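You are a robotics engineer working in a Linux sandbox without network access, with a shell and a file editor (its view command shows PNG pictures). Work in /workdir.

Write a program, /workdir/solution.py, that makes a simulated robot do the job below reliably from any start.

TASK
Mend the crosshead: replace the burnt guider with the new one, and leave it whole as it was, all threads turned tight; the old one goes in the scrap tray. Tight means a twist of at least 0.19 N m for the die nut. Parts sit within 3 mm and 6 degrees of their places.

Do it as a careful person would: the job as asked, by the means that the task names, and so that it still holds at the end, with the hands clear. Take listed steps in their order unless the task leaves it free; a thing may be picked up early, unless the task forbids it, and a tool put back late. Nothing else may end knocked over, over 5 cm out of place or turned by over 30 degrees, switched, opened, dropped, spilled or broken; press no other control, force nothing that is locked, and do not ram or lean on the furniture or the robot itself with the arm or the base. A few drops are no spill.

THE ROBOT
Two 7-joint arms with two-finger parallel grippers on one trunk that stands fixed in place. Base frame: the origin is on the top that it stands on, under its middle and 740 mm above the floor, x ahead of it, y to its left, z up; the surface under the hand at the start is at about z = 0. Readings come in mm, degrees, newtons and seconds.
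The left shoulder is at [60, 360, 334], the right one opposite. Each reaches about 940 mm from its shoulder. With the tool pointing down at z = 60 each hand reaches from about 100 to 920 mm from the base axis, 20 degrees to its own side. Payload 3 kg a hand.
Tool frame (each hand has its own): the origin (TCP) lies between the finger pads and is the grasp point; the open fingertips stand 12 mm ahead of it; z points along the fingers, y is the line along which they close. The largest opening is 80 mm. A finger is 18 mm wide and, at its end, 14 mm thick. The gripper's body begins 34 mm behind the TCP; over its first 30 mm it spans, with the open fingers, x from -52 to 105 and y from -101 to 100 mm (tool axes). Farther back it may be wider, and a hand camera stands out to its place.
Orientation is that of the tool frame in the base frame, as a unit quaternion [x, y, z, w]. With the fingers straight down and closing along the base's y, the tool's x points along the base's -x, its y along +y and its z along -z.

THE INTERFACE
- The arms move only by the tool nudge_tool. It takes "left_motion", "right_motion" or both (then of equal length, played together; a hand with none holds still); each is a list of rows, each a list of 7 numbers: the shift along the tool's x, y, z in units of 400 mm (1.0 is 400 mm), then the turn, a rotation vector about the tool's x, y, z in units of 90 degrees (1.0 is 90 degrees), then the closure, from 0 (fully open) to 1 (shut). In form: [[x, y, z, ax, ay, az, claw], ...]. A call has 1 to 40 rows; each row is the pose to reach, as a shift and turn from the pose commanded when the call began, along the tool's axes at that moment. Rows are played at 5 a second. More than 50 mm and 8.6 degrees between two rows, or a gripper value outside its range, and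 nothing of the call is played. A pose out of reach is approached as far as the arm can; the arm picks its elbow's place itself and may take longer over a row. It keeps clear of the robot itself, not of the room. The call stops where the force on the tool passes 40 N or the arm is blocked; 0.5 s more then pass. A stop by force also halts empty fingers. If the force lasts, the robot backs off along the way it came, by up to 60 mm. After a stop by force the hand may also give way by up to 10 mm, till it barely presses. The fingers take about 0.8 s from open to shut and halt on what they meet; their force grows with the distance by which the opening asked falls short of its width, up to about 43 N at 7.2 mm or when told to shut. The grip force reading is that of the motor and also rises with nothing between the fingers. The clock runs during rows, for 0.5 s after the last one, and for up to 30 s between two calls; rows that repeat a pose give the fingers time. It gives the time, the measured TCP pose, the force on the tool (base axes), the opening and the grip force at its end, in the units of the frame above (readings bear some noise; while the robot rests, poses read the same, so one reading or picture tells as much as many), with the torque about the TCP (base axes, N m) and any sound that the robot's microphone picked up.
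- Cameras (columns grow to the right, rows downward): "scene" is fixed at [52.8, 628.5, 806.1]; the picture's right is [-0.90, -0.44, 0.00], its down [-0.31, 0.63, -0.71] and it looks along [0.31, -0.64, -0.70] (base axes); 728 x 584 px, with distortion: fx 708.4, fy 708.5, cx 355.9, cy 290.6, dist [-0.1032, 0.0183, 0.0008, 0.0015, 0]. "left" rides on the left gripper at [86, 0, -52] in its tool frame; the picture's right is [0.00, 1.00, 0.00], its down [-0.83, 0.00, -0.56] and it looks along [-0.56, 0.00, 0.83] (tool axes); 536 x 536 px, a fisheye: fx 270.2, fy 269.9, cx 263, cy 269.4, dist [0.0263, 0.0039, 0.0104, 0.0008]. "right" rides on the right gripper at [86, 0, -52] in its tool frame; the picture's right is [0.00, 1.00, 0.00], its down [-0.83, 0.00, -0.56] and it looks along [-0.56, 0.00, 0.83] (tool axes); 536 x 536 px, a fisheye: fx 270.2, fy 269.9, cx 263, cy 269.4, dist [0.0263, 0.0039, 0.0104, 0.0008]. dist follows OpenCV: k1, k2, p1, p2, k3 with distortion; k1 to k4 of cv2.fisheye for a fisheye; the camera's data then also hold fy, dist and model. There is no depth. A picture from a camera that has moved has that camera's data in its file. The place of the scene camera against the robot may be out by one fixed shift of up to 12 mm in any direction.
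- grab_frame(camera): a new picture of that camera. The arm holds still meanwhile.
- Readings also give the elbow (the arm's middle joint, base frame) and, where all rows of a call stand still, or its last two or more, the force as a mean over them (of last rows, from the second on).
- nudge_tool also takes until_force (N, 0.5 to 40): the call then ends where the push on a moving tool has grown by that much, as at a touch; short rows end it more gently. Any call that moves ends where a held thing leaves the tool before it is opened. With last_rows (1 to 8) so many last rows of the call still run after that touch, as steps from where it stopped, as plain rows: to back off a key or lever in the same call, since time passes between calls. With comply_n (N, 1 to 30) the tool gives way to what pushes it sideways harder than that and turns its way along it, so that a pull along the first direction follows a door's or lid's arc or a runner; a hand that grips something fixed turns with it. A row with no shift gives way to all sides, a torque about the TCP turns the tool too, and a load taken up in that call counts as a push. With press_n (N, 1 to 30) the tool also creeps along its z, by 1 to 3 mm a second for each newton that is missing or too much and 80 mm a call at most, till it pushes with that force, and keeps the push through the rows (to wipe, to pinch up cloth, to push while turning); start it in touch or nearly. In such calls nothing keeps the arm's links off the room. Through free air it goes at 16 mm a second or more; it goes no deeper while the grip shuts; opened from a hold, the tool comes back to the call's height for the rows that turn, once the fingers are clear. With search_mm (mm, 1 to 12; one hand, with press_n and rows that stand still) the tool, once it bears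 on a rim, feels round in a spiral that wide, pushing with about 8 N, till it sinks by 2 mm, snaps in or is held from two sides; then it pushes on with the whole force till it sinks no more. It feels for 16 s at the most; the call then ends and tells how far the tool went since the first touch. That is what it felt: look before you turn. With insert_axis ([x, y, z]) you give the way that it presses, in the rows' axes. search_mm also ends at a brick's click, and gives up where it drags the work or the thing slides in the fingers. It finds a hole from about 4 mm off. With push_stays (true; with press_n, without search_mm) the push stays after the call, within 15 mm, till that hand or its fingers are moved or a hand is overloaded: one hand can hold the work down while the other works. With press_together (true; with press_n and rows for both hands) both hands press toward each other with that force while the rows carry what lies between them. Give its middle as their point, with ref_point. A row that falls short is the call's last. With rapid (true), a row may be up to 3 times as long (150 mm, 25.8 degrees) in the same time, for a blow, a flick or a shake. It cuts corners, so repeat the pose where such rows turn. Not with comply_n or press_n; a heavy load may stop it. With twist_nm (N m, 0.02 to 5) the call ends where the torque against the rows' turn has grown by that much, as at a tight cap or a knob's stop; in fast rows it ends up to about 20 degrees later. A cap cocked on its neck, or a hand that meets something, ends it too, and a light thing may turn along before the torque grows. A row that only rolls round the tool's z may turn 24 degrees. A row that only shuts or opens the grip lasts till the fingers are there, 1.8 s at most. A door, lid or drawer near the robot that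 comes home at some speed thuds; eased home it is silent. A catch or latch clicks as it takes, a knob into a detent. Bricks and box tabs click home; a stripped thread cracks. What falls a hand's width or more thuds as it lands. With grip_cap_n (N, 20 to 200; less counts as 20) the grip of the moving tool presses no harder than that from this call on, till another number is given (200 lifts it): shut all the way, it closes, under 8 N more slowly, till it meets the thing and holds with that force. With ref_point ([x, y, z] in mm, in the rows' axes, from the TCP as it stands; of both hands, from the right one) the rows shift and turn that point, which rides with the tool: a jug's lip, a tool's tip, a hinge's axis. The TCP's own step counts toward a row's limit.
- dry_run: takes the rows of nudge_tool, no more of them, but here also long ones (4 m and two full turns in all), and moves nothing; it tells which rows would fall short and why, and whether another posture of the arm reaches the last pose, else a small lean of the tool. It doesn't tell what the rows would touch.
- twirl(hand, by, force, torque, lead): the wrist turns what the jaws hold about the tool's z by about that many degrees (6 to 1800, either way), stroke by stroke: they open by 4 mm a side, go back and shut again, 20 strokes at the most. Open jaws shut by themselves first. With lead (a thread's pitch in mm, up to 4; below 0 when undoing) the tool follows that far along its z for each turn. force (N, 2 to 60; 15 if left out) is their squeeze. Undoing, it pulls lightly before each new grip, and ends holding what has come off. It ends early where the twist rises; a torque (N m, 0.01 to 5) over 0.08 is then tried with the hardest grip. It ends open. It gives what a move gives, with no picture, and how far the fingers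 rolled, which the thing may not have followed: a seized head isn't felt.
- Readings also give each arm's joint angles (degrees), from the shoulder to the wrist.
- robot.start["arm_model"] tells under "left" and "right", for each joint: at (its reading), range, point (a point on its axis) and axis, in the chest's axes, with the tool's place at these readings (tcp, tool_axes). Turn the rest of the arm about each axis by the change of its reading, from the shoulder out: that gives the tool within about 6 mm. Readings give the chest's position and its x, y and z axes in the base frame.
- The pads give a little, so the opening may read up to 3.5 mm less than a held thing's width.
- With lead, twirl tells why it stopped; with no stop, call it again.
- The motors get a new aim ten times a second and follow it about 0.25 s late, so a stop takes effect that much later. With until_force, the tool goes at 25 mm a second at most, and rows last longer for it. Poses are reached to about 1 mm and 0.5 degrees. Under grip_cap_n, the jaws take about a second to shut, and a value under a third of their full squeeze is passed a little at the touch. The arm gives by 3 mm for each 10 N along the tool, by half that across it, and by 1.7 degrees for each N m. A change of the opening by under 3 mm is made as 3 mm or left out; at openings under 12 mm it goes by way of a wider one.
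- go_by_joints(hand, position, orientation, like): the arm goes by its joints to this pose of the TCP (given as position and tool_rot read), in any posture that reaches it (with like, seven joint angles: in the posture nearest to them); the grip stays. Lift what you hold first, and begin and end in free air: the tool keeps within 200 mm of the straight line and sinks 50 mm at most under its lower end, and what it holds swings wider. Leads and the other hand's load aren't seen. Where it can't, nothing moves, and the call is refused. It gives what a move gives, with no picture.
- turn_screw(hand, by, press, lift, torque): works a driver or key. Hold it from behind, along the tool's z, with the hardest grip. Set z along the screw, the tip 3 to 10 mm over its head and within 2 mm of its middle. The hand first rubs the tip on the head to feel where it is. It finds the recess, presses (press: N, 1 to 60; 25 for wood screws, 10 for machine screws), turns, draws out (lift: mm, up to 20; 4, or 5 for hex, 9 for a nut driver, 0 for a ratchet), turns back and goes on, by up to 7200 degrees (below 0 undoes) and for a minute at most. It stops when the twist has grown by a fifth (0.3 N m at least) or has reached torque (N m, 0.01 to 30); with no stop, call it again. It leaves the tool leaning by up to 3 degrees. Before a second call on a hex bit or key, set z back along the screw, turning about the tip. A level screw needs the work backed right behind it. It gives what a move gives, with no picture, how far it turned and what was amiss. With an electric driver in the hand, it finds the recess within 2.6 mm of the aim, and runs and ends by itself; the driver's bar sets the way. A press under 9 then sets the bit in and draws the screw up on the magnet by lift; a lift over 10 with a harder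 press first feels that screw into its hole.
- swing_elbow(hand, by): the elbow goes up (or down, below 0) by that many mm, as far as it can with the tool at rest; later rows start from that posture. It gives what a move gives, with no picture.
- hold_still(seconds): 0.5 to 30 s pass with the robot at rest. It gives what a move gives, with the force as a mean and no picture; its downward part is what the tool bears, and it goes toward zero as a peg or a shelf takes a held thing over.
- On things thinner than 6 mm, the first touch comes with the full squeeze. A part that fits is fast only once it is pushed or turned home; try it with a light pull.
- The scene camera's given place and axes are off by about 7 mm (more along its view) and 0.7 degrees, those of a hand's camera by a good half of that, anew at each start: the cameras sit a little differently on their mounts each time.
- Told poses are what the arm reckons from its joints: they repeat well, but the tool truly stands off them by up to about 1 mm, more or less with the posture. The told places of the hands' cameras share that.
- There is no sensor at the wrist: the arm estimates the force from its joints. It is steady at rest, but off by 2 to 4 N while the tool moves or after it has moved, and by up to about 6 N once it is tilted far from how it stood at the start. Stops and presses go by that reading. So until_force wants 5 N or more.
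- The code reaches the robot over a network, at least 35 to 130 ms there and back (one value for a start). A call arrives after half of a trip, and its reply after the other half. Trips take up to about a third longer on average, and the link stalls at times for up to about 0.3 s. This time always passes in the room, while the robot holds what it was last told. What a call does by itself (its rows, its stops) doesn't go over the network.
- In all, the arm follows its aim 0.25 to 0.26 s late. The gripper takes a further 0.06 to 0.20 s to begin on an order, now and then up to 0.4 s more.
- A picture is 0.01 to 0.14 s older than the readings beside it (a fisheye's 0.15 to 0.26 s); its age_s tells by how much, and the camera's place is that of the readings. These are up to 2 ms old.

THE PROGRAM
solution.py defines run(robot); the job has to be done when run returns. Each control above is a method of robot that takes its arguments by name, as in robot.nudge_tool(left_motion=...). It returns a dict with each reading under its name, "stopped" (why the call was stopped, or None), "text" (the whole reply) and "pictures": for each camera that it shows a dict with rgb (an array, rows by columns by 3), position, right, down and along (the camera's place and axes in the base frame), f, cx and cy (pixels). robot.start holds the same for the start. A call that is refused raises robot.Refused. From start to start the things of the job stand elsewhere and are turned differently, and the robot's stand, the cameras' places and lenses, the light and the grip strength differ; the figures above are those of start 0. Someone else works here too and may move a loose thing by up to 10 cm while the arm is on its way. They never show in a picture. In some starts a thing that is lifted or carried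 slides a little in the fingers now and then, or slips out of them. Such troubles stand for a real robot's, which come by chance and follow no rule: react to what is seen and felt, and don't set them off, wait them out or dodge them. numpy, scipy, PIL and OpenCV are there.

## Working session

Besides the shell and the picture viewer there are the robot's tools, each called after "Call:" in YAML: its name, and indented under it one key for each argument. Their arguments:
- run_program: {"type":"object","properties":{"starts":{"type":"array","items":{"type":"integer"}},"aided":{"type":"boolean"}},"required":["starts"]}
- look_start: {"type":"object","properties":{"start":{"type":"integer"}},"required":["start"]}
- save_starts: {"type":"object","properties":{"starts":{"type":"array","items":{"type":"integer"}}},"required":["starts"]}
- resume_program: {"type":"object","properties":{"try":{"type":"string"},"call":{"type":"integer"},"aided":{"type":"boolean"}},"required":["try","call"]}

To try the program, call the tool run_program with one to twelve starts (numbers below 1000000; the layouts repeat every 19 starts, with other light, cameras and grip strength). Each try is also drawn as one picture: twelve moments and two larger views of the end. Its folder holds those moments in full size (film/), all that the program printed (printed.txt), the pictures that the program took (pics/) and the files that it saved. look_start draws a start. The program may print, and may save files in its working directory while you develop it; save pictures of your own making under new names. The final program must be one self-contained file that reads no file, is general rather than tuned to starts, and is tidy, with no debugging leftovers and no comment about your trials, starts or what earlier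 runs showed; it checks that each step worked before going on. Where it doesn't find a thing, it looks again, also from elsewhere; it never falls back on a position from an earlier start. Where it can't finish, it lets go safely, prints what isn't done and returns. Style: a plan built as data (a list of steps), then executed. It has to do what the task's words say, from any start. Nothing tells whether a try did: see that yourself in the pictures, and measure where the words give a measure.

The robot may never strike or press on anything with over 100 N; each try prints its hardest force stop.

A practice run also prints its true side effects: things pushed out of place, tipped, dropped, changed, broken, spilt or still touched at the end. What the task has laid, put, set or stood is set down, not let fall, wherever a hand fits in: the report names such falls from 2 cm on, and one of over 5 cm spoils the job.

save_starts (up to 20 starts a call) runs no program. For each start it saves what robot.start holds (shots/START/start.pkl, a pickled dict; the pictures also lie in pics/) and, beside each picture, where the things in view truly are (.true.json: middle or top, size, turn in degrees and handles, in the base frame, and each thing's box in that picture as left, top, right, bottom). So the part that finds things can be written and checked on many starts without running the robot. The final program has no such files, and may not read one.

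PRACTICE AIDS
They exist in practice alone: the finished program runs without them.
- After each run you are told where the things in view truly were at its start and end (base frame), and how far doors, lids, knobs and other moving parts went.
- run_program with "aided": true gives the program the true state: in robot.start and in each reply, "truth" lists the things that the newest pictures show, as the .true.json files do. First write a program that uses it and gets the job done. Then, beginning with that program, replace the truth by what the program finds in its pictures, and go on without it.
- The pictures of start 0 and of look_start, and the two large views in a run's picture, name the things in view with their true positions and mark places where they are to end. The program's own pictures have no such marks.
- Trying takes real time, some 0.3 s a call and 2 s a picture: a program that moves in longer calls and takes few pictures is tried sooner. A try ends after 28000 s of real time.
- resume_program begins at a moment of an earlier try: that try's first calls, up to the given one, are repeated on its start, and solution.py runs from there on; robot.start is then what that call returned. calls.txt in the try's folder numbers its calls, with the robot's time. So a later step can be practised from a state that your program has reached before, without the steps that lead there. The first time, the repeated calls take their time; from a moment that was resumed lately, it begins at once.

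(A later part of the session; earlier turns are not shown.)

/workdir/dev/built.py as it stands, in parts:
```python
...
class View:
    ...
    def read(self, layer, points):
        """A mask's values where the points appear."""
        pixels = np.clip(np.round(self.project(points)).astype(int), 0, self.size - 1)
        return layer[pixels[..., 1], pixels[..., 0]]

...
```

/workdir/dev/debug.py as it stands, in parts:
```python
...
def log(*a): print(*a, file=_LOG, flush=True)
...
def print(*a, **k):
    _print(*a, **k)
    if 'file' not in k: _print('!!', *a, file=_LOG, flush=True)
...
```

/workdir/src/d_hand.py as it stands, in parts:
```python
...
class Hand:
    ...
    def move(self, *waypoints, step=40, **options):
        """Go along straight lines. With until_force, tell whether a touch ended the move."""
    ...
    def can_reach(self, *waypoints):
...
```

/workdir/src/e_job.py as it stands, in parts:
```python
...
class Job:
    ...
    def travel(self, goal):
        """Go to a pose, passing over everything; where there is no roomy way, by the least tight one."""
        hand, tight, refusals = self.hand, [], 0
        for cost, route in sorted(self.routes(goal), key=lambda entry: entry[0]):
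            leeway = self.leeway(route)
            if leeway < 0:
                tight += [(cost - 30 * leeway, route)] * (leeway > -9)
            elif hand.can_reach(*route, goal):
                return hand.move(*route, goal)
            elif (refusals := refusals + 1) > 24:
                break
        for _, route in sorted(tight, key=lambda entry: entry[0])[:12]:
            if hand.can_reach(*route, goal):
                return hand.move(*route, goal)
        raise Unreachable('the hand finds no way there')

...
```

```bash
cd /workdir && cat src/a_shapes.py src/d_hand.py dev/debug.py dev/build.py
```

```text
"""Mend the crosshead: take it apart, swap the burnt guider for the new one, and build it up again.

The hand camera is calibrated on the crosshead itself. Every part is a turned shape whose outline is
fitted to the pictures: on the bench, in the fingers and on its seat. A height map of the bench keeps
the hand clear of everything. Lengths are in mm, angles in degrees, forces in N.
"""
from dataclasses import dataclass, replace

import cv2
import numpy as np
from scipy.spatial.transform import Rotation

UP = np.array([0.0, 0.0, 1.0])


class Trouble(Exception):
    """A step went wrong in a way that another attempt may put right."""


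class Dropped(Trouble):
    """The held part has left the fingers."""


class Unreachable(Trouble):
    """The arm cannot get where it should go."""


class GiveUp(Exception):
    """The job cannot be finished."""


def turn(axis, degrees):
    """Rotation matrix about one of the axes 'x', 'y', 'z'."""
    c, s = np.cos(np.radians(degrees)), np.sin(np.radians(degrees))
    return np.array({'x': [[1, 0, 0], [0, c, -s], [0, s, c]],
                     'y': [[c, 0, s], [0, 1, 0], [-s, 0, c]],
                     'z': [[c, -s, 0], [s, c, 0], [0, 0, 1]]}[axis])


def grid(*axes):
    """All combinations of the given coordinates, one point a row."""
    return np.stack(np.meshgrid(*axes, indexing='ij'), -1).reshape(-1, len(axes)).astype(float)


def circle(radius, z, count, centre=(0.0, 0.0)):
    """Points on a level circle, and the tangents there."""
    angle = np.linspace(0, 2 * np.pi, count, endpoint=False)
    c, s = np.cos(angle), np.sin(angle)
    return np.c_[centre[0] + radius * c, centre[1] + radius * s, np.full(count, z)], np.c_[-s, c, 0 * c]


def line(start, end, spacing):
    """Points along a straight edge, and the tangents there."""
    start, span = np.array(start, float), np.subtract(end, start)
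    count = max(1, int(np.linalg.norm(span) / spacing))
    share = (np.arange(count) + 0.5) / count
    return start + share[:, None] * span, np.tile(span / np.linalg.norm(span), (count, 1))


@dataclass(frozen=True, eq=False)
class Pose:
    """Where a thing or the tool is: its origin, its heading (yaw) and its lean about its own y (pitch)."""
    at: np.ndarray
    yaw: float = 0.0
    pitch: float = 0.0

    @property
    def axes(self):
        return turn('z', self.yaw) @ turn('y', self.pitch)

    @property
    def axis(self):
        return self.axes[:, 2]

    def shifted(self, by):
        return replace(self, at=self.at + by)

    def moved(self, x, y, z=0.0):
        """Shifted along its own axes."""
        return replace(self, at=self.to_base([x, y, z]))

    def to_base(self, points):
        return np.asarray(points) @ self.axes.T + self.at

    def to_own(self, points):
        return (np.asarray(points) - self.at) @ self.axes

    def carrying(self, held):
        """The pose of a thing that has the pose `held` (without yaw) in this frame."""
        return Pose(self.to_base(held.at), self.yaw, self.pitch + held.pitch)


# ---------------------------------------------------------------------------------------------- shapes

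class Turned:
    """A turned shape, given by its section: corners (radius, height), marked 1 where a rim shows."""
    CELL = 0.25

    def __init__(self, section):
        section = np.array(section, float)
        self.corners = section[:, :2]
        self.rims = self.corners[section[:, 2] > 0]
        self.radius, self.height = self.corners.max(0)
        self.flat_top = bool(self.corners[self.corners[:, 1] > self.height - 1, 0].max() > 7)
        solid = np.zeros((int(self.height / self.CELL) + 8, int(self.radius / self.CELL) + 8), np.uint8)
        cv2.fillPoly(solid, [np.round(self.corners / self.CELL + [0, 4]).astype(np.int32)], 1)
        self.solid = cv2.erode(solid, np.ones((5, 5), np.uint8)) > 0
        self.hull = np.vstack([circle(r, z, 16)[0] for r, z in self.corners if r > 0])

    def contains(self, points):
        row = np.clip(points[..., 2] / self.CELL + 4.5, 0, self.solid.shape[0] - 1).astype(int)
        column = np.minimum(np.hypot(points[..., 0], points[..., 1]) / self.CELL + 0.5, self.solid.shape[1] - 1)
        return self.solid[row, column.astype(int)]

    def hides(self, points, eye):
        """Which of the points (in the shape's frame) the shape covers for this eye."""
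        sight = eye - points
        sight /= np.linalg.norm(sight, axis=1)[:, None]
        along = ((UP * self.height / 2 - points) * sight).sum(1)
        span = np.hypot(self.radius, self.height / 2)
        steps = np.maximum(along[:, None] + np.arange(-span, span, 1.5), 0)
        return self.contains(points[:, None] + steps[..., None] * sight[:, None]).any(1)

    def outline(self, eye):
        """Rims and side contours, covered or not."""
        pieces = [circle(r, z, int(np.clip(2.5 * r, 10, 56))) for r, z in self.rims]
        distance, bearing = np.hypot(eye[0], eye[1]) + 1e-6, np.arctan2(eye[1], eye[0])
        for (r0, z0), (r1, z1) in zip(self.corners, self.corners[1:]):
            grazing = (r0 + (r1 - r0) / (z1 - z0) * (eye[2] - z0)) / distance if z1 - z0 > 3 else 1
            if abs(grazing) < 1:
                for side in (bearing - np.arccos(grazing), bearing + np.arccos(grazing)):
                    out = np.array([np.cos(side), np.sin(side), 0])
                    pieces.append(line(r0 * out + z0 * UP, r1 * out + z1 * UP, 2.0))
        return pieces

    def edges(self, eye):
        """Points and tangents of the edges that show to this eye (in the shape's frame)."""
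        points, tangents = (np.vstack(column) for column in zip(*self.outline(eye)))
        shown = ~self.hides(points, eye)
        return points[shown], tangents[shown]


class Slab:
    """A box seen from above: the lower edges of the sides that face the eye, and the upper edges of the others."""

    def __init__(self, length, width, top, upper_only=False):
        self.half, self.top, self.upper_only = np.array([length, width]) / 2, top, upper_only

    def outline(self, eye):
        pieces = []
        for across, side in ((0, -1), (0, 1), (1, -1), (1, 1)):
            ends = np.zeros((2, 3))
            ends[:, across] = side * self.half[across]
            ends[:, 1 - across] = np.array([-1, 1]) * (self.half[1 - across] - 8)
            ends[:, 2] = 0 if side * eye[across] > self.half[across] and not self.upper_only else self.top
            pieces.append(line(*ends, 5.0))
        return pieces

    def edges(self, eye):
        return tuple(np.vstack(column) for column in zip(*self.outline(eye)))


class Mounted(Turned):
    """The crosshead's turned body together with the bolted plate that it stands on."""

    def outline(self, eye):
        return super().outline(eye) + PLATE.outline(eye) + [circle(7.3, 13.6, 16, bolt) for bolt in BOLTS]


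@dataclass(frozen=True)
class Part:
    """A part of the crosshead, or several that are handled as one."""
    name: str
    shape: Turned
    seat: float         # how high over the bench its foot is when it has been fitted
    tips_at: float      # how far above its foot the fingertips end
    grip_width: float
    pieces: tuple = ()
    brass: bool = False


GUIDER = Turned([(0, 0, 0), (5.8, 0, 1), (5.8, 10, 0), (8.2, 10, 1), (9, 11.5, 0), (9, 30, 0), (2.4, 50, 1),
                 (0, 50, 0)])
CARRIER_SIDE = [(10, 0, 1), (13.7, 0, 1), (13.7, 5, 0), (19, 5, 1), (19, 35.5, 1)]
DIE_NECK = [(7.6, 62, 1), (1.2, 62, 1), (1.2, 48, 0), (10, 28, 0)]
BODY_SIDE = [(0, 12, 0), (42, 12, 0), (42, 70, 0), (40, 72, 0), (21, 72, 0)]

NUT = Part('die nut', Turned([(21.5, 0, 1), (26, 0, 1), (26, 71, 1), (25, 72, 0), (12, 72, 1), (12, 65, 0),
                              (21.5, 65, 0)]), seat=87, tips_at=38, grip_width=52)
RING = Part('pressure ring', Turned([(8.5, 0, 0), (19, 0, 1), (19, 10.7, 1), (8.5, 11, 1)]),
            seat=133, tips_at=1.5, grip_width=38)
DIE = Part('crosshead die', Turned([(7, 0, 1), (13, 0, 1), (13, 20, 1), (7.6, 20, 0), (7.6, 34, 1), (1.2, 34, 1),
                                    (1.2, 20, 0)]), seat=113, tips_at=10.5, grip_width=26)
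CARRIER = Part('die carrier', Turned(CARRIER_SIDE + [(13.3, 36, 1), (13.3, 28, 0), (10, 28, 1)]),
               seat=85, tips_at=18.5, grip_width=38)
CORE = Part('carrier with the die', Turned(CARRIER_SIDE + [(13, 36, 1), (13, 48, 1), (7.6, 48, 0)] + DIE_NECK),
            seat=85, tips_at=18.5, grip_width=38, pieces=(CARRIER, DIE))
PACK = Part('die pack', Turned(CARRIER_SIDE + [(13, 36, 0), (13, 48, 0), (19, 48, 1), (19, 58.7, 1), (7.6, 59, 0)]
                               + DIE_NECK), seat=85, tips_at=18.5, grip_width=38, pieces=(CARRIER, DIE, RING))
BURNT = Part('burnt guider', GUIDER, seat=74, tips_at=20, grip_width=18)
NEW = Part('new guider', GUIDER, seat=74, tips_at=20, grip_width=18, brass=True)
REMAINS = {PACK: (PACK, CORE, CARRIER), CORE: (CORE, CARRIER)}      # what a fall may leave of a stack of parts

NUT_TIGHT, STUB_TOP = 79.0, 90.0
WHOLE_HEAD = Mounted(BODY_SIDE + [(21, 79, 0), (26, 79, 0), (26, 150, 1), (25, 151, 0), (12, 151, 1), (12, 144, 0),
                                  (7.6, 144, 0), (7.6, 147, 1), (1.2, 147, 1), (0, 147, 0)])
BARE_HEAD = Mounted(BODY_SIDE + [(21, 90, 1), (14.2, 90, 1), (14.2, 84, 0), (6.1, 84, 1), (6.1, 74, 0), (0, 74, 0)])

PLATE = Slab(119.4, 149.6, 11.5)
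BOLTS = grid((-45, 45), (-60, 60))
TRAY, TRAY_FLOOR = Slab(120, 100, 35), 4
HOLDER = Slab(84, 44, 20, upper_only=True)
LEAFLET_DEPTH, LEAFLET_WIDTH, LEAFLET_HEIGHT, LEAFLET_LEAN = 150, 420, 265, 34
ROBOT_FEET = [((30, 360), 115, 30), ((30, -360), 115, 30), ((50, 360), 85, 330), ((50, -360), 85, 330),
              ((-10, 0), 55, 330)]
WORK_MIDDLE, WORK_EXTENT = (350, 0), (330, 520)


# ------------------------------------------------------------------------------------------------ hand

FLIP = np.diag([-1.0, 1.0, -1.0])
WIDE_OPEN = 80.0
HOUSING = np.vstack([*(grid((-half, 0, half), np.linspace(-102, 102, 15), [z])
                       for z, half in ((34, 20), (60, 25), (85, 29), (110, 32))),
                     grid((30, 52), (-19, 0, 19), (43, 62, 80)),
                     grid((-113, -95, -76), (-22, 0, 22), (44, 62, 80)), grid([-53], (-10, 10), [75]),
                     grid((-20, 20), [-95], (130, 155)), *(circle(60, z, 12)[0] for z in (110, 155, 200, 250))])
WRIST = np.vstack([circle(radius, z, 8)[0] for radius, z in ((30, -50), (58, 0), (30, 50))])


def fingers(opening):
    """Points on the fingers, in the hand's frame."""
    points = grid((-9, 0, 9), (0, 0.5, 1), (-12, -4, 4, 12, 20, 34))
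    points[:, 1] = opening / 2 + points[:, 1] * np.interp(points[:, 2], (0, 20), (15, 27))
    return np.vstack([points, points * [1, -1, 1]])


def between(start, end, step, turn_step=8.0):
    """Evenly spaced poses after start, up to end."""
    yaw, pitch = end.yaw - start.yaw, end.pitch - start.pitch
    count = int(max(np.linalg.norm(end.at - start.at) / step, np.hypot(yaw, pitch) / turn_step)) + 1
    return [Pose(start.at + share * (end.at - start.at), start.yaw + share * yaw, start.pitch + share * pitch)
            for share in np.arange(1, count + 1) / count]


def at_height(pose, z):
    return pose.shifted(UP * (z - pose.at[2]))


class Hand:
    """One arm with its gripper and its camera."""

    def __init__(self, robot, side):
        self.robot, self.side, self.reading = robot, side, robot.start
        self.shoulder = np.array([60.0, 360.0 if side == 'left' else -360.0])
        self.opening = WIDE_OPEN
        self.mount = np.zeros(6)
        self.part = self.held = None
        self.cracked = False

    def sensed(self, name):
        return np.array(self.reading[f'{self.side}_{name}'])

    def bearing(self, at):
        return np.degrees(np.arctan2(*(at[:2] - self.shoulder)[::-1]))

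    def easy_yaw(self, at):
        """The heading that leaves the wrist in the middle of its range there."""
        return self.bearing(at) + 45

    @property
    def tool_axes(self):
        return Rotation.from_quat(self.sensed('tool_rot')).as_matrix()

    @property
    def pose(self):
        """The measured pose; its yaw counts on beyond a half turn, as the wrist does."""
        at, axes = self.sensed('position'), self.tool_axes @ FLIP
        yaw, pitch = np.degrees(np.arctan2([-axes[0, 1], -axes[2, 0]], [axes[1, 1], axes[2, 2]]))
        wrist = self.bearing(at) - self.sensed('joint angles')[6]
        return Pose(at, wrist + (yaw - wrist + 180) % 360 - 180, pitch)

    def housing(self, pose):
        """Points on the gripper's body and on the wrist, which juts out toward the elbow, for this pose."""
        toward_elbow = pose.to_own([*self.shoulder, 640.0]) * [1, 1, 0]
        return pose.to_base(np.vstack([HOUSING, WRIST + UP * 200 + 88 * toward_elbow / np.linalg.norm(toward_elbow)]))

    def cargo(self, pose):
        """Points on what the hand holds, for this pose."""
        return pose.carrying(self.held).to_base(self.part.shape.hull) if self.part else np.zeros((0, 3))

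    def body(self, pose):
        """Points on the whole hand and on what it holds, for this pose."""
        opening = max(self.opening, self.sensed('grip_width'))
        return np.vstack([self.housing(pose), pose.to_base(fingers(opening)), self.cargo(pose)])

    def load(self):
        """The room that the held part takes."""
        return [Solid.of(self.part, self.pose.carrying(self.held))] if self.part else []

    def row(self, shift=(0, 0, 0), twist=(0, 0, 0)):
        return [float(value) for value in (*np.divide(shift, 400), *np.divide(twist, 90), 1 - self.opening / WIDE_OPEN)]

    def rows(self, poses):
        at, axes = self.sensed('position'), self.tool_axes
        rows, last = [], np.zeros(3)
        for pose in poses:
            twist = Rotation.from_matrix(axes.T @ pose.axes @ FLIP).as_rotvec(degrees=True)
            if np.linalg.norm(twist - last) > 180:
                twist *= 1 - 360 / np.linalg.norm(twist)
            rows.append(self.row((pose.at - at) @ axes, twist))
            last = twist
        return rows

    def play(self, rows, **options):
        """Play the rows and tell why they stopped, if they did."""
        self.reading = self.robot.nudge_tool(**{f'{self.side}_motion': rows}, **options)
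        self.cracked |= 'crack' in self.reading['text']
        stopped = self.reading['stopped']
        if self.part and ('left the tool' in (stopped or '') or self.sensed('grip_width') < self.part.grip_width - 6):
            raise Dropped(f'the {self.part.name} has slipped from the fingers')
        return stopped

    def move(self, *waypoints, step=40, **options):
        """Go along straight lines. With until_force, tell whether a touch ended the move."""
        poses = []
        for start, end in zip([self.pose, *waypoints], waypoints):
            if end is waypoints[-1] or np.linalg.norm(end.at - start.at) + abs(end.yaw - start.yaw) > 2:
                poses += between(start, end, step) + [end]
        for first in range(0, len(poses), 40):
            stopped = self.play(self.rows(poses[first:first + 40]), **options)
            if stopped and 'until_force' in options:
                return True
            if stopped:
                raise Trouble(f'the arm was stopped: {stopped}')
            if 'out of reach' in self.reading['text'] and np.linalg.norm(self.pose.at - poses[first:first + 40][-1].at) > 3:
                raise Unreachable('the arm falls short of its aim')
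        return False

    def align(self, pose):
        """Go to a pose nearby and make sure that the arm has reached it."""
        for _ in range(3):
            self.move(pose, step=20)
            if np.linalg.norm(self.pose.at - pose.at) < 1.2:
                return
        if np.linalg.norm(self.pose.at - pose.at) > 2.5:
            raise Unreachable('the arm falls short of its aim')

    def roll(self, by, rise=0.0, turn_step=22, **options):
        """Turn about the tool's own axis, anticlockwise as seen from above, and rise along it."""
        count = int(np.ceil(abs(by) / turn_step))
        return self.play([self.row(-UP * rise * share, -UP * by * share) for share in np.arange(1, count + 1) / count],
                         **options)

    def open_to(self, opening, **options):
        if opening:
            self.part = self.held = None
        self.opening = min(opening, WIDE_OPEN)
        self.play([self.row()], **options)
        for _ in range(3):
            before = self.sensed('grip_width')
            if abs(before - self.opening) < 2 or (not opening and self.sensed('finger_force') > 12):
                break
            self.play([self.row()])

    def shut_on(self, part, **options):
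        self.open_to(0, **options)
        if abs(self.sensed('grip_width') - part.grip_width + 0.5) > 3.5:
            raise Trouble(f'the fingers have not closed on the {part.name}')

    def can_reach(self, *waypoints):
        poses = []
        for start, end in zip([self.pose, *waypoints], waypoints):
            poses += between(start, end, 1000, 60)
        try:
            return 'fall short' not in self.robot.dry_run(**{f'{self.side}_motion': self.rows(poses)})['text']
        except self.robot.Refused:
            return False

    def look(self):
        picture = self.robot.grab_frame(camera=self.side)['pictures'][self.side]
        return View(picture, self.pose, float(self.sensed('grip_width')), self.mount)


# ======== development wrapper (not part of the final program)
import pickle as _pk, time as _tm, sys as _sys, traceback as _tb, copy as _cp
np.set_printoptions(suppress=True, precision=1, linewidth=220)
_LOG = open('log.txt', 'w'); _S = {'n': 0, 'truth': {}, 'job': None, 'calls': 0}
def log(*a): print(*a, file=_LOG, flush=True)
def _tr(rep):
    for t in rep.get('truth', []) or []:
        o = _S['truth'].get(t['name']); _S['truth'][t['name']] = t
        if 'centre' in t and (not o or np.abs(np.subtract(o['centre'], t['centre'])).max() > 1 or abs(o['tilt'] - t['tilt']) > 1):
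            _S.setdefault('ch', []).append(f"{t['name']} {[int(v) for v in t['centre']]} y{t['yaw']:.0f} t{t['tilt']}")
    if _S.get('ch'): log('      T', '; '.join(_S['ch'])); _S['ch'] = []
class _Spy:
    def __init__(s, r): s.r, s.start, s.Refused = r, r.start, r.Refused; _tr(r.start)
    def __getattr__(s, name):
        def call(**kw):
            j = _S['job']
            if DROP and name == 'nudge_tool' and j.hand.part and 'travel' in _S.get('stack', []) and len(kw['right_motion']) > 6 and _S.setdefault('nd', 0) < 3:
                rng = _S.setdefault('rng', np.random.default_rng(int(s.r.start['pictures']['right']['rgb'].sum())))
                if rng.random() < DROP.get(j.hand.part.name, 0):
                    rows = [list(r) for r in kw['right_motion']]; k = int(rng.integers(0, len(rows) - 1)); _S['nd'] += 1
                    rows = (rows + rows[-1:] * 3)[:min(k + 3, 40)]
                    for r in rows[k:]: r[6] = 1 - (j.hand.part.grip_width + 8) / 80
                    s.r.nudge_tool(right_motion=rows); _S['calls'] += 1
                    kw = dict(right_motion=[[0] * 6 + [1]] * 4); log('!! FORCED DROP', j.hand.part.name, 'row', k, 'of', len(rows))
            rep = getattr(s.r, name)(**kw); _S['calls'] += 1
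            if name == 'grab_frame': _S['n'] += 1; log(f"  #{_S['calls']} picture {_S['n']}")
            elif name == 'dry_run':
                if 'fall short' in rep['text']: _S['dry'] = _S.get('dry', 0) + 1
            else:
                if _S.get('dry'): log('   dry runs short:', _S.pop('dry'))
                h = 'left' if 'left_motion' in kw or kw.get('hand') == 'left' else 'right'
                M = Rotation.from_quat(rep[h + '_tool_rot']).as_matrix() @ FLIP
                opt = {k: v for k, v in kw.items() if 'motion' not in k and k != 'insert_axis'}
                extra = [x for x in rep['text'].split('\n') if not x.startswith(('t:', 'left_', 'right_', 'chest', 'stop')) and 'joints allow' not in x]
                log(f"  #{_S['calls']} {h[0]} t{rep['t']} n{len(kw.get(h + '_motion', []))} {opt or ''} p{rep[h + '_position']} y{np.degrees(np.arctan2(-M[0,1], M[1,1])):.0f} p{np.degrees(np.arctan2(-M[2,0], M[2,2])):.1f} F{rep[h + '_contact_force']} Mz{rep[h + '_moment'][2]} w{rep[h + '_grip_width']} f{rep[h + '_finger_force']} q7 {rep[h + '_joint angles'][6]}", (rep['stopped'] or '')[:130], extra or '')
            _tr(rep)
            return rep
        return call
def _fmt(v):
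    if isinstance(v, Pose): return f'P({v.at} y{v.yaw:.0f} p{v.pitch:.1f})'
    if isinstance(v, Part): return v.name
    if isinstance(v, Finder): return v.part.name
    if isinstance(v, Fit): return f'Fit({v.values} m{v.match:.2f})'
    if isinstance(v, Grasp): return f'G({_fmt(v.hand)} o{v.opening} held {_fmt(v.held)})'
    if isinstance(v, tuple): return ' '.join(map(_fmt, v))
    if isinstance(v, (float, np.floating)): return f'{v:.2f}'
    return str(v) if isinstance(v, (np.ndarray, str, int, bool, np.bool_, Exception)) or v is None else ''
def _wrap(owner, name, pre=False):
    f = owner[name] if isinstance(owner, dict) else getattr(owner, name)
    def g(*a, **k):
        if pre and name != 'travel': log('>>', name, _fmt(a))
        _S.setdefault('stack', []).append(name)
        try: r = f(*a, **k)
        finally: _S['stack'].pop()
        if not pre: log('   ', name, _fmt(a), '->', _fmt(r))
        return r
    owner.__setitem__(name, g) if isinstance(owner, dict) else setattr(owner, name, g)
_fs = fit_shape
def fit_shape(views, shape, *a, **k):
    r = _fs(views, shape, *a, **k)
    top = (_S.get('stack') or [''])[-1]
    if top in ('sight_head', 'height_on_head') or (top == 'fit_load' and a[1][2] < 1):
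        if top != 'fit_load': log('       fit', top, _fmt(r))
        v = views[0]; key = (_S['n'])
        if _S.get('key') != key: _S['key'] = key; _S['im'] = cv2.resize(v.data['rgb'][:, :, ::-1], None, fx=2, fy=2, interpolation=cv2.INTER_CUBIC); _S['best'] = None
        if top != 'height_on_head' or _S['best'] is None:
            P = r.pose.to_base(shape.edges(r.pose.to_own(v.eye))[0]); P = P[~v.blind(P)]
            for u in v.project(P): cv2.circle(_S['im'], tuple(np.round(((u + .5) * 2 - .5) * 4).astype(int)), 3, (0, 255, 255) if top == 'sight_head' else (255, 0, 255), -1, cv2.LINE_AA, 2)
            if top == 'height_on_head': _S['best'] = 1
            cv2.imwrite(f'fit{key:02d}.jpg', _S['im'])
    return r
for _n in ('find_slab', 'fit_head', 'fit_load'): _wrap(globals(), _n)
_wrap(Finder, 'anywhere'); _near = Finder.near
def _near2(self, g):
    r = _near(self, g)
    if (_S.get('stack') or [''])[-1] != 'anywhere': log('    near', self.part.name, _fmt(r))
    return r
Finder.near = _near2
for _n in ('sight_head', 'height_on_head', 'choose_grasp', 'placing', 'is_bare', 'twist_home'):
    if hasattr(Job, _n): _wrap(Job, _n)
for _n in ('recover', 'search', 'take', 'retrieve', 'park', 'insert', 'travel'):
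    if hasattr(Job, _n): _wrap(Job, _n, True)
_look = Hand.look
def _look2(self):
    v = _look(self); j = _S['job']
    _pk.dump(dict(pic=v.data, hand=(v.hand.at, v.hand.yaw, v.hand.pitch), opening=v.opening, mount=self.mount, state=_state(j), truth=_S['truth']), open(f"view{_S['n']:02d}.pkl", 'wb'))
    return v
Hand.look = _look2
def _P(p): return p and (p.at, p.yaw, p.pitch)
def _state(j):
    b = j.bench
    return dict(head=_P(b.head), tray=_P(b.tray), holder=_P(b.holder), leaflet=_P(b.leaflet), fitted=[p.name for p in b.fitted], loose={p.name: _P(q) for p, q in b.loose.items()},
                tight=b.nut_tight, stack=b.stack.name, part=j.hand.part and j.hand.part.name, held=_P(j.hand.held), mount=j.hand.mount, opening=j.hand.opening)
def _restore(j, s):
    U = lambda p: p and Pose(*p); N = {p.name: p for p in (NUT, RING, DIE, CARRIER, CORE, PACK, BURNT, NEW)}; b = j.bench
    b.head, b.tray, b.holder, b.leaflet = (U(s[k]) for k in ('head', 'tray', 'holder', 'leaflet'))
    b.fitted = [N[n] for n in s['fitted']]; b.loose = {N[n]: U(p) for n, p in s['loose'].items()}; b.nut_tight = s['tight']; b.stack = N[s['stack']]
    j.hand.part, j.hand.held, j.hand.mount, j.hand.opening = N.get(s['part']), U(s['held']), s['mount'], s['opening']
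_co = carry_out
def carry_out(job, step, arguments):
    _S['job'] = job
    if RESUME and not _S.get('resumed'): _S['resumed'] = 1; _restore(job, _pk.loads(RESUME[1]))
    k = [i for i, e in enumerate(_FULL) if e[1] is step and list(e[2:]) == list(arguments)][0]
    log(f"==== step {k} {_FULL[k][0]} (after call {_S['calls']}, t {job.hand.reading['t']})")
    _pk.dump(_state(job), open(f'state{k}.pkl', 'wb'))
    return _co(job, step, arguments)
_FULL = list(PLAN)
_print = print
def print(*a, **k):
    _print(*a, **k)
    if 'file' not in k: _print('!!', *a, file=_LOG, flush=True)
_run = run
def run(robot):
    if RESUME: PLAN[:] = PLAN[RESUME[0]:]
    if UNTIL: PLAN[:] = [e for e in PLAN if _FULL.index(e) < UNTIL]
    try: _run(_Spy(robot))
    except Exception: print(_tb.format_exc()[-900:])
    print('cpu', round(_tm.process_time()), 'calls', _S['calls'], 'pics', _S['n'])
# usage: build.py [final | until=N | resume=run_dir:step]
import sys, glob
src = ''.join(open(f).read() for f in sorted(glob.glob('/workdir/src/*.py')))
args = dict((a.split('=') + [1])[:2] for a in sys.argv[1:])
if 'final' not in args:
    res = None
    DROP = dict(zip(('die nut', 'die pack', 'burnt guider', 'new guider'), map(float, args['drop'].split(',')))) if 'drop' in args else None
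    if 'resume' in args:
        d, k = args['resume'].split(':'); res = (int(k), open(f'/workdir/runs/{d}/state{k}.pkl', 'rb').read())
        print([l for l in open(f'/workdir/runs/{d}/log.txt') if l.startswith(f'==== step {k} ')])
    src += open('/workdir/dev/debug.py').read() + f"RESUME = {res!r}\nUNTIL = {int(args.get('until', 0))}\nDROP = {DROP!r}\n"
compile(src, 'solution.py', 'exec')
open('/workdir/solution.py', 'w').write(src)
```

```bash
cd /workdir && cat src/b_vision.py src/c_bench.py
```

```text
# -------------------------------------------------------------------------------------------- pictures

class View:
    """A picture of a hand camera, with the hand's pose, its opening and the correction of the camera's mount.

    A hand's pose has x pointing away from the camera and z up along the gripper, against the fingers.
    """

    def __init__(self, picture, hand, opening, mount):
        self.data, self.hand, self.opening = picture, hand, opening
        self.image = cv2.GaussianBlur(picture['rgb'].astype(np.float32), (0, 0), 0.7)
        red, green, blue = np.log(self.image + 12).transpose(2, 0, 1)
        self.tones = cv2.merge([0.3 * np.sqrt(self.image.mean(2) + 8), 2 * (red - green), 2 * (blue - green)])
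        self.size = np.array(self.image.shape[1::-1])
        self.remount(mount)
        self.colours = self.sort_colours()

    def remount(self, mount):
        """Shift (mount[:3]) and turn (mount[3:]) the camera from its told place, along its own axes."""
        told = np.array([self.data['right'], self.data['down'], self.data['along']], float)
        self.eye = np.array(self.data['position'], float) + mount[:3] @ told
        self.axes = Rotation.from_rotvec(mount[3:], degrees=True).as_matrix() @ told

    def bend(self, angle):
        return angle * np.polyval([*self.data['dist'][3::-1], 1], angle ** 2)

    def project(self, points):
        seen = (points - self.eye) @ self.axes.T
        off = np.hypot(seen[..., 0], seen[..., 1]) + 1e-9
        scale = self.bend(np.arctan2(off, seen[..., 2])) / off
        return seen[..., :2] * scale[..., None] * [self.data['f'], self.data['fy']] + [self.data['cx'], self.data['cy']]

    def on_level(self, pixels, z):
        """Where the pixels' rays meet the level z; very far off for rays that do not point down."""
        flat = (np.asarray(pixels, float) - [self.data['cx'], self.data['cy']]) / [self.data['f'], self.data['fy']]
        bent = np.linalg.norm(flat, axis=-1, keepdims=True) + 1e-9
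        table = np.linspace(0, 1.5, 300)
        angle = np.interp(bent, self.bend(table), table)
        rays = np.concatenate([flat / bent * np.sin(angle), np.cos(angle)], -1) @ self.axes
        return self.eye + rays * (self.eye[2] - z) / np.maximum(-rays[..., 2:], 1e-3)

    def blind(self, points):
        """Which points are out of the picture, or behind the palm or the fingers."""
        pixels = self.project(points)
        out = (pixels < 4).any(-1) | (pixels > self.size - 5).any(-1)
        out |= np.linalg.norm(pixels - self.size / 2, axis=-1) > 0.56 * self.size[0]
        eye, own = self.hand.to_own(self.eye), self.hand.to_own(points)
        for x in (-30, -11, 0, 11):
            beyond = own[..., 0] > x
            share = (x - eye[0]) / np.where(beyond, own[..., 0] - eye[0], 1)
            side, height = (eye[i] + share * (own[..., i] - eye[i]) for i in (1, 2))
            out |= beyond & (height > 35)
            if x > -30:
                inner = self.opening / 2 - 1.5
                out |= beyond & (height > -14) & (abs(side) > inner) & (abs(side) < inner + 23 + 0.35 * height)
        return out

    def sort_colours(self):
        """Masks of the colours that matter, all judged against the green mat of this picture."""
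        logs = np.log(self.image + 8)
        red, green, blue = logs.transpose(2, 0, 1)
        greenish = (green > red + 0.2) & (green > blue + 0.03) & (green < blue + 0.55) & (green > 3.3)
        greenish[int(0.8 * self.size[1]):] = False
        logs = logs - np.median(logs[greenish] if greenish.sum() > 500 else logs.reshape(-1, 3), axis=0)
        light, redder, bluer = logs.mean(2), logs[..., 0] - logs[..., 1], logs[..., 2] - logs[..., 1]
        foreign = np.hypot(np.hypot(redder / 0.24, bluer / 0.2), np.maximum(abs(light + 0.1) - 0.5, 0) / 0.25)
        return {'mat': foreign < 1,
                'blue': (bluer > 0.35) & (bluer - redder > 0.45),
                'red': (redder > 1.05) & (bluer > -0.1),
                'white': (light > 0.55) & (redder > 0.25) & (redder < 0.95) & (bluer > -0.1) & (bluer < 0.5),
                'brass': bluer < -0.28}

    def read(self, layer, points):
        """A mask's values where the points appear."""
        pixels = np.clip(np.round(self.project(points)).astype(int), 0, self.size - 1)
        return layer[pixels[..., 1], pixels[..., 0]]

    def edge_maps(self, count):
        """For so many directions, how clearly an edge across that direction lies within two pixels, from 0 to 1."""
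        across, down = (cv2.Sobel(self.tones, cv2.CV_32F, *order, scale=0.19) for order in ((1, 0), (0, 1)))
        slopes = cv2.merge([np.linalg.norm(across * np.cos(angle) + down * np.sin(angle), axis=2).astype(np.float32)
                            for angle in np.arange(count) * np.pi / count])
        clear = np.minimum(slopes / 0.25, 1) ** 2 * (slopes / (slopes.max(2, keepdims=True) + 1e-6)) ** 4
        return cv2.dilate(clear, np.ones((3, 3), np.uint8))

    def edges_near(self, points, tangents, reach):
        """For each model edge point: the normal in the picture, the edge found along it, and its contrast."""
        pixels = self.project(points)
        along = self.project(points + 0.1 * tangents) - pixels
        along /= np.linalg.norm(along, axis=1)[:, None] + 1e-12
        normals = along[:, ::-1] * [-1, 1]
        offsets = np.arange(-reach - 1, reach + 1.01, 0.25)
        profile = 0
        for aside in (-1.2, 0, 1.2):
            at = (pixels + aside * along)[:, None] + offsets[:, None] * normals[:, None]
            profile = profile + cv2.remap(self.tones, at.astype(np.float32), None, cv2.INTER_CUBIC) / 3
        slope = np.linalg.norm(profile[:, 6:] - profile[:, :-6], axis=2)
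        contrast = slope[:, 1:-1]
        offsets = offsets[4:-4]
        peak = (slope[:, 1:-1] >= slope[:, :-2]) & (slope[:, 1:-1] >= slope[:, 2:])
        best = np.argmax(peak * np.sqrt(contrast) * np.exp(-0.5 * (offsets / reach) ** 2), axis=1)
        rows = np.arange(len(best))
        return normals, pixels + offsets[best, None] * normals, (contrast * peak)[rows, best]


@dataclass
class Fit:
    """The outcome of fitting a shape: the numbers found, the pose that they give, and how well it matches."""
    values: np.ndarray
    pose: Pose
    match: float


def fit_shape(views, shape, place, spread, hidden=None, reaches=(6, 4, 2.5, 1.5), start=None, mount=None):
    """Move a shape till its edges lie on those of the pictures.

    place(values) gives the shape's pose, spread tells how far from zero each value is expected, and
    hidden(view, points) which points other things cover. With a mount, the last six values correct it.
    """
    spread = np.array(spread, float)
    values = np.zeros(len(spread)) if start is None else np.array(start, float)

    def pose_for(values):
        for view in views if mount is not None else ():
            view.remount(mount + values[-6:])
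        return place(values)

    def misses(values):
        pose = pose_for(values)
        return np.concatenate([((view.project(pose.to_base(points)) - pixels) * normals).sum(1)
                               for view, points, normals, pixels, _ in found])

    for reach in reaches:
        pose, found = pose_for(values), []
        for view in views:
            points, tangents = shape.edges(pose.to_own(view.eye))
            placed = pose.to_base(points)
            shown = ~(view.blind(placed) | (hidden(view, placed) if hidden else False))
            if shown.any():
                found.append((view, points[shown], *view.edges_near(placed[shown], tangents[shown] @ pose.axes.T, reach)))
        if sum(len(entry[1]) for entry in found) < 12:
            return Fit(values, pose, 0.0)
        trust = np.minimum(np.concatenate([entry[4] for entry in found]) / 0.25, 1)
        miss = misses(values)
        slopes = np.stack([(misses(values + 0.01 * unit) - miss) / 0.01 for unit in np.eye(len(values))], 1)
        step = np.zeros(len(values))
        for _ in range(6):
            weight = trust ** 2 / (1 + ((miss + slopes @ step) / (0.3 * reach)) ** 2)
            weighted = slopes.T * weight
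            step = -np.linalg.solve(weighted @ slopes + np.diag(spread ** -2), weighted @ miss + values / spread ** 2)
        values = values + step
    match = np.mean(trust * np.exp(-0.5 * (misses(values) / 0.8) ** 2))
    return Fit(values, pose_for(values), float(match))


def find_patch(views, colour, level, size, around=(350, 0), extent=(400, 520), hole=0, edge_only=False):
    """The level rectangle that best shows this colour within and none of it around: its pose and a score up to 1.

    With edge_only it is the strip along the near side (-x) of something larger, with mat before and beside it.
    """
    cell = 3.0
    xs, ys = (centre + np.arange(-half, half + cell, cell) for centre, half in zip(around, extent))
    points = grid(xs, ys, [level]).reshape(len(xs), len(ys), 3)
    inside, outside, count = (np.zeros(points.shape[:2], np.float32) for _ in range(3))
    for view in views:
        seen = ~view.blind(points)
        count += seen
        inside += seen * view.read(view.colours[colour], points)
        outside += seen * (view.read(view.colours['mat'], points) if edge_only else
                           ~view.read(view.colours[colour], points))
    inside, outside = inside / np.maximum(count, 1), outside / np.maximum(count, 1)
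    radius = int((np.hypot(*size) / 2 + 30) / cell)
    near = grid(*[np.arange(-radius, radius + 1) * cell] * 2, [0]).reshape(2 * radius + 1, -1, 3)
    best = (-1, None)
    for yaw in np.arange(-90, 90, 2 if edge_only else 4):
        own = near @ turn('z', yaw)
        beyond = np.maximum(abs(own[..., 0]) - size[0] / 2, abs(own[..., 1]) - size[1] / 2)
        within = (beyond < 0) & (np.hypot(own[..., 0], own[..., 1]) >= hole)
        rim = (beyond > 0) & (beyond < 15)
        if edge_only:
            rim = (beyond > 0) & (beyond < 25) & (own[..., 0] < size[0] / 2)
        score = 1
        for layer, zone in ((inside, within), (outside, rim)):
            score = score * cv2.filter2D(layer, -1, zone.astype(np.float32) / zone.sum(), borderType=cv2.BORDER_CONSTANT)
        if score.max() > best[0]:
            i, j = np.unravel_index(score.argmax(), score.shape)
            best = (float(score.max()), Pose(np.array([xs[i], ys[j], 0.0]), float(yaw)))
    return best[1], best[0]


# ----------------------------------------------------------------------------------------------- bench

@dataclass
class Solid:
    """Room that is taken: a box with rounded upright edges. A plain one is told from the parts by its colour."""
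    pose: Pose
    half: tuple
    top: float
    rounding: float = 0.0
    plain: bool = False

    @classmethod
    def of(cls, part, pose):
        return cls(pose, (0, 0), part.shape.height, part.shape.radius)

    def distance(self, points):
        own = self.pose.to_own(points)
        aside = np.linalg.norm(np.maximum(abs(own[..., :2]) - self.half, 0), axis=-1) - self.rounding
        return np.maximum(aside, np.maximum(own[..., 2] - self.top, -own[..., 2]))

    def covers(self, eye, points, margin):
        """Which points lie behind it for this eye."""
        x, y = np.add(self.half, self.rounding)
        heights = self.pose.to_base(grid((-x, x), (-y, y), (0, self.top)))[:, 2]
        covered = np.zeros(len(points), bool)
        low, high = max(heights.min(), 0), min(heights.max(), eye[2])
        for level in np.linspace(low, high, int(np.clip((high - low) / 6, 3, 20))):
            share = np.minimum((level - points[:, 2:]) / np.maximum(eye[2] - points[:, 2:], 1), 1)
            covered |= (share[:, 0] >= 0) & (self.distance(points + share * (eye - points)) <= margin)
        return covered


class Bench:
    """What stands where."""

    def __init__(self):
        self.head = self.tray = self.holder = self.leaflet = None
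        self.fitted = [BURNT, PACK, NUT]
        self.loose = {}         # part: its pose
        self.missing = {}       # part: the point near which it was last
        self.stack = PACK       # the carrier and what is known to sit in it
        self.nut_tight = True

    def unit(self, part):
        """What has to be handled in order to move this part."""
        return self.stack if part in self.stack.pieces else part

    def seat(self, part):
        return self.head.shifted(UP * (NUT_TIGHT if part is NUT and self.nut_tight else part.seat))

    def furniture(self):
        """All but the crosshead and the parts."""
        solids = [Solid(Pose(np.array([*at, 0.0])), (0, 0), top, radius) for at, radius, top in ROBOT_FEET]
        if self.tray:
            x, y = TRAY.half
            solids.append(Solid(self.tray, (x, y), TRAY_FLOOR, plain=True))
            for side in (-1, 1):
                solids.append(Solid(self.tray.moved(side * (x - 2), 0), (2, y), TRAY.top, plain=True))
                solids.append(Solid(self.tray.moved(0, side * (y - 2)), (x, 2), TRAY.top, plain=True))
        if self.holder:
            solids.append(Solid(self.holder, HOLDER.half, HOLDER.top))
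        if self.leaflet:
            leaning = replace(self.leaflet, pitch=LEAFLET_LEAN).moved(LEAFLET_DEPTH / 2, 0)
            solids.append(Solid(leaning, (LEAFLET_DEPTH / 2, LEAFLET_WIDTH / 2 + 35), LEAFLET_HEIGHT / leaning.axis[2]))
        return solids

    def fixture(self):
        """The crosshead's flange, terminal box, body, stub, plate and bolts."""
        head = self.head
        return [Solid(head.moved(44, 0, 15), (44, 28), 60), Solid(head.moved(0, 54, 25), (20, 14), 37),
                Solid(head, (0, 0), 72, 42), Solid(head, (0, 0), STUB_TOP, 21),
                Solid(head, PLATE.half, PLATE.top, plain=True),
                *(Solid(head.moved(*bolt), (0, 0), 18, 8) for bolt in BOLTS)]

    def parts(self, without=()):
        places = {part: self.seat(part) for part in self.fitted} | self.loose
        return [Solid.of(part, pose) for part, pose in places.items() if part not in without]

    def solids(self, without=()):
        return self.furniture() + self.fixture() + self.parts(without)

    def stack_top(self):
        return max([STUB_TOP] + [self.seat(part).at[2] + part.shape.height for part in self.fitted])

    def ground(self, at):
        """The height at which a thing rests here."""
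        for pose, slab, top in ((self.tray, TRAY, TRAY_FLOOR), (self.holder, HOLDER, HOLDER.top),
                                (self.head, PLATE, PLATE.top)):
            if pose and (abs(pose.to_own(at)[:2]) < slab.half).all():
                return top
        return 0.0


def behind(solids, margin=0.5):
    """The test, for fit_shape, whether points lie behind any of these solids."""
    return lambda view, points: np.any([solid.covers(view.eye, points, margin) for solid in solids] or False, axis=0)


def clearance(solids, points):
    """The least distance of the points from the solids and from the bench."""
    return min(points[..., 2].min(), *(solid.distance(points).min() for solid in solids))


def settle(views, shape, guess, hidden=None, middle=0.0, turns=True, spread=5):
    """Fit a resting thing: it may shift on its ground and turn about the point `middle` of its own z."""
    def place(values):
        turned = replace(guess, yaw=guess.yaw + values[2])
        return turned.shifted([*values[:2], 0] + middle * (guess.axis - turned.axis))

    return fit_shape(views, shape, place, (spread, spread, 10 if turns else 0.01), hidden, (8, 6, 4, 3, 2, 1.5))


class Finder:
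    """Looks for one loose part in pictures. Its results are a pose and how sure that is, from 0 to 1."""
    SECTORS = 8

    def __init__(self, part, bench, views):
        self.part, self.bench, self.views = part, bench, views
        self.solids = bench.solids(without=[part])
        self.hidden = behind(self.solids)

    def foreign(self, view):
        """The pixels whose colour the part cannot have."""
        colours = view.colours
        return ~colours['brass'] if self.part.brass else colours['mat'] | colours['blue'] | colours['red']

    def seeds(self, view):
        """Every third pixel of the patches that the known things do not account for."""
        square = np.ones((5, 5), np.uint8)
        patches = cv2.dilate(cv2.erode((~self.foreign(view)).astype(np.uint8), square), square, iterations=2)
        seeds = 3 * np.argwhere(patches[::3, ::3])[:, ::-1]
        points = view.on_level(seeds, 0)
        keep = (abs(points[:, :2] - WORK_MIDDLE) < WORK_EXTENT).all(1) & ~view.blind(points)
        for solid in self.solids:
            if not solid.plain:
                keep[keep] = ~solid.covers(view.eye, points[keep], 2)
        return seeds[keep]

    def guesses(self, view):
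        """Resting poses of the part, each with the share of its outline that meets an edge of the picture."""
        shape, edge_maps, all_seeds = self.part.shape, view.edge_maps(self.SECTORS), self.seeds(view)
        attitudes = [(0, 0), *[(0, 180)] * shape.flat_top, *((yaw, 90) for yaw in range(0, 360, 12))]
        cells = all_seeds // 45 @ [1, 100]
        for cell in np.unique(cells):
            seeds = all_seeds[cells == cell]
            for yaw, pitch in attitudes if len(seeds) > 3 else ():
                height = shape.radius if pitch == 90 else shape.height / 2
                height += self.bench.ground(view.on_level(seeds.mean(0), height))
                middles = view.on_level(seeds, height)
                pose = Pose(middles.mean(0), yaw, pitch).moved(0, 0, -shape.height / 2)
                points, tangents = (column[::3] for column in shape.edges(pose.to_own(view.eye)))
                points, shifts = pose.to_base(points), middles - middles.mean(0)
                across, down = (view.project(points + tangents @ pose.axes.T) - view.project(points)).T
                sectors = np.round(np.arctan2(-across, down) / np.pi * self.SECTORS).astype(int) % self.SECTORS
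                scores = view.read(edge_maps, points + shifts[:, None])[:, np.arange(len(points)), sectors].mean(1)
                yield pose.shifted(shifts[scores.argmax()]), scores.max()

    def fill(self, view, pose):
        """The share of the part's silhouette that has a colour which the part may have."""
        corners = cv2.convexHull(view.project(pose.to_base(self.part.shape.hull)).astype(np.float32))
        inside = cv2.fillConvexPoly(np.zeros(view.size[::-1], np.uint8), np.round(corners).astype(np.int32), 1) > 0
        if not inside.any() or (self.part is BURNT and view.colours['brass'][inside].mean() > 0.6):
            return 0.0
        return 1 - self.foreign(view)[inside].mean()

    def near(self, guess):
        middle = self.part.shape.height / 2
        fit = settle(self.views, self.part.shape, guess, self.hidden, middle, turns=guess.pitch % 180)
        spine = fit.pose.to_base(np.outer((0.3, 1, 1.7), UP * middle))
        fills = [self.fill(view, fit.pose) for view in self.views
                 if (~view.blind(spine) & ~self.hidden(view, spine)).sum() > 1]
        return fit.pose, fit.match * min(np.mean(fills or 0) / 0.6, 1)

    def anywhere(self):
        rated = sorted((entry for view in self.views for entry in self.guesses(view)), key=lambda entry: -entry[1])
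        standing, lying = ([pose for pose, _ in rated if (pose.pitch == 90) == lies] for lies in (False, True))
        return max(map(self.near, standing[:6] + lying[:12]), key=lambda entry: entry[1], default=(None, 0.0))


def find_slab(views, slab, colour, hidden, former, **where):
    """The pose of the tray or the holder and how sure that is, from 0 to 1."""
    rough, likeness = find_patch(views, colour, 0.7 * slab.top, 2 * slab.half, **where)
    guesses = [rough, replace(rough, yaw=rough.yaw + 90)]
    if former and np.linalg.norm(former.at - rough.at) < 30:
        guesses.append(former)
    fit = max((settle(views, slab, guess, hidden, spread=10) for guess in guesses), key=lambda fit: fit.match)
    return fit.pose, np.sqrt(likeness * fit.match)


def fit_head(views, guess, mount):
    """Fit the whole crosshead together with a correction of the camera's mount, from several first guesses."""
    def place(values):
        return Pose(guess.at + [*values[:2], 0], guess.yaw + values[2])

    spread = (8, 8, 3, 3, 3, 3, 0.5, 0.5, 0.5)
    fits = [fit_shape(views, WHOLE_HEAD, place, spread, reaches=(12, 10, 8, 6, 4, 3, 2, 1.5), mount=mount,
                      start=[x, y] + [0] * 7) for x, y in ((0, 0), (5, 5), (-5, 5), (5, -5), (-5, -5))]
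    best = max(fits, key=lambda fit: fit.match)
    return best, mount + best.values[-6:]


def fit_load(view, part, held, firm):
    """Fit a part in the fingers: at the height where it was gripped if firm, else slid or swung in any way."""
    pivot = held.to_own(np.zeros(3))

    def place(values):
        swung = Pose(np.zeros(3), 0, held.pitch + values[3])
        return swung.shifted(values[:3] - swung.to_base(pivot))

    starts = [np.zeros(4)] if firm else grid([0], [0], (7, 0, -7, -14, -21, -28), (0, -18, 18))
    best = max((fit_shape([view], part.shape, lambda values: view.hand.carrying(place(values)),
                          (2, 0.4, 0.15, 3) if firm else (4, 0.4, 12, 10), reaches=(10, 7, 5, 3, 2, 1.5), start=start)
                for start in starts), key=lambda fit: fit.match)
    return replace(best, pose=place(best.values))
```

```bash
cd /workdir && cat dev/sum.py dev/lg.sh dev/off.py; ls dev runs | head -120
```

```text
# usage: sum.py prefix  : short account of each run
import sys, glob, re
for d in sorted(sum((glob.glob(f'/workdir/runs/{a}*') for a in sys.argv[1:]), [])):
    L = open(d + '/log.txt').read().split('\n')
    print(d.split('/')[-1], f"L{int(d.split('start')[-1]) % 19}", 'searches', sum('search_mm' in l for l in L), '|', ' | '.join(l[3:110].replace('Trying again: ', '') for l in L if l.startswith('!!')))
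#!/bin/bash
# usage: lg.sh run pattern before after
grep -v "   fit " runs/$1/log.txt | sed -E 's/stopped in row/row/; s/\(right hand\): //; s/; the commanded.*//; s/ q7 \S+//' | cut -c1-${W:-170} | grep -m${M:-1} -B$3 -A$4 -E "$2"
import sys, pickle, time, glob, os
src = ''.join(open(f).read() for f in sorted(glob.glob('/workdir/src/*.py')))
open('/workdir/dev/built.py', 'w').write(src)
sys.path.insert(0, '/workdir/dev')
from built import *
np.set_printoptions(suppress=True, linewidth=200, precision=2)
def hand_pose(rep, h='right'):
    M = Rotation.from_quat(rep[h + '_tool_rot']).as_matrix() @ np.diag([-1., 1, -1])
    return Pose(np.array(rep[h + '_position']), np.degrees(np.arctan2(-M[0, 1], M[1, 1])), np.degrees(np.arctan2(-M[2, 0], M[2, 2])))
def views_of(s, mount=np.zeros(6)):
    out, T = pickle.load(open(f'/workdir/data/{s}.pkl', 'rb'))
    return [View(p, hand_pose(r), r['right_grip_width'], mount) for _, p, r in out], T
def paint(v):
    m = v.data['rgb'].copy() // 2
    for k, c in (('mat', (0, 70, 0)), ('blue', (0, 0, 255)), ('red', (255, 0, 0)), ('white', (255, 255, 255)), ('brass', (255, 255, 0))): m[v.colours[k]] = c
    px = grid(np.arange(536), np.arange(536))[:, ::-1].reshape(536, 536, 2)
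    b = v.blind(v.on_level(px, 0)); m[b] = m[b] // 2 + np.uint8([80, 0, 80])
    return m[:, :, ::-1]
NAMES = {p.name: p for p in (NUT, RING, DIE, CARRIER, CORE, PACK, BURNT, NEW)}
def load_view(run, n):
    d = pickle.load(open(f'/workdir/runs/{run}/view{n:02d}.pkl', 'rb')); s = d['state']
    U = lambda p: p and Pose(*p); b = Bench()
    b.head, b.tray, b.holder, b.leaflet = (U(s[k]) for k in ('head', 'tray', 'holder', 'leaflet'))
    b.fitted = [NAMES[n] for n in s['fitted']]; b.loose = {NAMES[n]: U(p) for n, p in s['loose'].items()}; b.nut_tight = s['tight']
    v = View(d['pic'], Pose(*d['hand']), d['opening'], d['mount'])
    v.load = [Solid.of(NAMES[s['part']], v.hand.carrying(U(s['held'])))] if s['part'] else []
    v.part, v.held = NAMES.get(s['part']), U(s['held'])
    return v, b, d['truth']
def draw(v, shape, pose, im=None, c=(0,255,255)):
    im = v.data['rgb'][:, :, ::-1].copy() if im is None else im
    k = im.shape[0] / 536
    P, _ = shape.edges(pose.to_own(v.eye)); P = pose.to_base(P); P = P[~v.blind(P)]
    for u in v.project(P): cv2.circle(im, tuple(np.round(((u + .5) * k - .5) * 4).astype(int)), 3, c, -1, cv2.LINE_AA, 2)
    return im
dev:
build.py
built.py
cal5.npy
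cam.py
debug.py
e1.py
e10.py
e2.py
e3.py
e4.py
e5.py
e6.py
e7.py
e8.py
e9.py
g2.py
g3.py
g4.py
geo.py
lg.sh
mont.py
mounts.pkl
off.py
src_v1
sum.py
t1.py
t10.py
t11.py
t12.py
t2.py
t3.py
t4.py
t5.py
t6.py
t7.py
t8.py
t9.py
xlib.py

runs:
002_start5
003_start5
004_start5
005_start5
006_start5
007_start16
008_start5
009_start5
010_start19
010_start20
010_start21
010_start22
010_start23
010_start25
010_start26
010_start27
010_start28
010_start29
010_start30
010_start31
011_start24
011_start32
011_start33
011_start34
011_start35
011_start36
011_start37
012_start40
013_start38
013_start39
013_start41
013_start44
013_start45
013_start47
013_start48
013_start49
013_start50
013_start53
013_start54
013_start55
014_start39
015_start39
016_start5
017_start39
017_start48
017_start57
017_start58
017_start64
017_start66
017_start67
017_start68
017_start69
017_start72
017_start73
017_start74
018_start77
018_start78
018_start79
018_start80
018_start81
018_start82
018_start84
018_start85
018_start86
018_start89
018_start90
018_start94
```

```bash
cd /workdir && python - <<'E'
import re
p='src/e_job.py'; s=open(p).read()
old="""            if leeway < 0:
                tight += [(cost - 30 * leeway, route)] * (leeway > -9)
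            elif hand.can_reach(*route, goal):
                return hand.move(*route, goal)
            elif (refusals := refusals + 1) > 24:
                break
"""
new="""            if -9 < leeway < 0:
                tight.append((cost - 30 * leeway, route))
            elif leeway >= 0 and refusals < 24:
                if hand.can_reach(*route, goal):
                    return hand.move(*route, goal)
                refusals += 1
"""
assert old in s
open(p,'w').write(s.replace(old,new))
p='dev/debug.py'; s=open(p).read()
s=s.replace("except Exception: print(_tb.format_exc()[-900:])","except Exception as e: log(_tb.format_exc()); print('CRASH', repr(e)[:150], [(f.name, f.lineno) for f in _tb.extract_tb(e.__traceback__)][-2:])")
open(p,'w').write(s)
E
python dev/build.py; ls runs/017_start39 runs/017_start39/pics | head -40
```

```text
runs/017_start39:
calls.txt
film
film.png
fit06.jpg
fit07.jpg
fit08.jpg
fit09.jpg
fit10.jpg
fit11.jpg
fit12.jpg
log.txt
pics
printed.txt
solution.py
state0.pkl
state1.pkl
state2.pkl
state3.pkl
state4.pkl
state5.pkl
state6.pkl
state7.pkl
view01.pkl
view02.pkl
view03.pkl
view04.pkl
view05.pkl
view06.pkl
view07.pkl
view08.pkl
view09.pkl
view10.pkl
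view11.pkl
view12.pkl
view13.pkl
view14.pkl
view15.pkl
view16.pkl
view17.pkl
```

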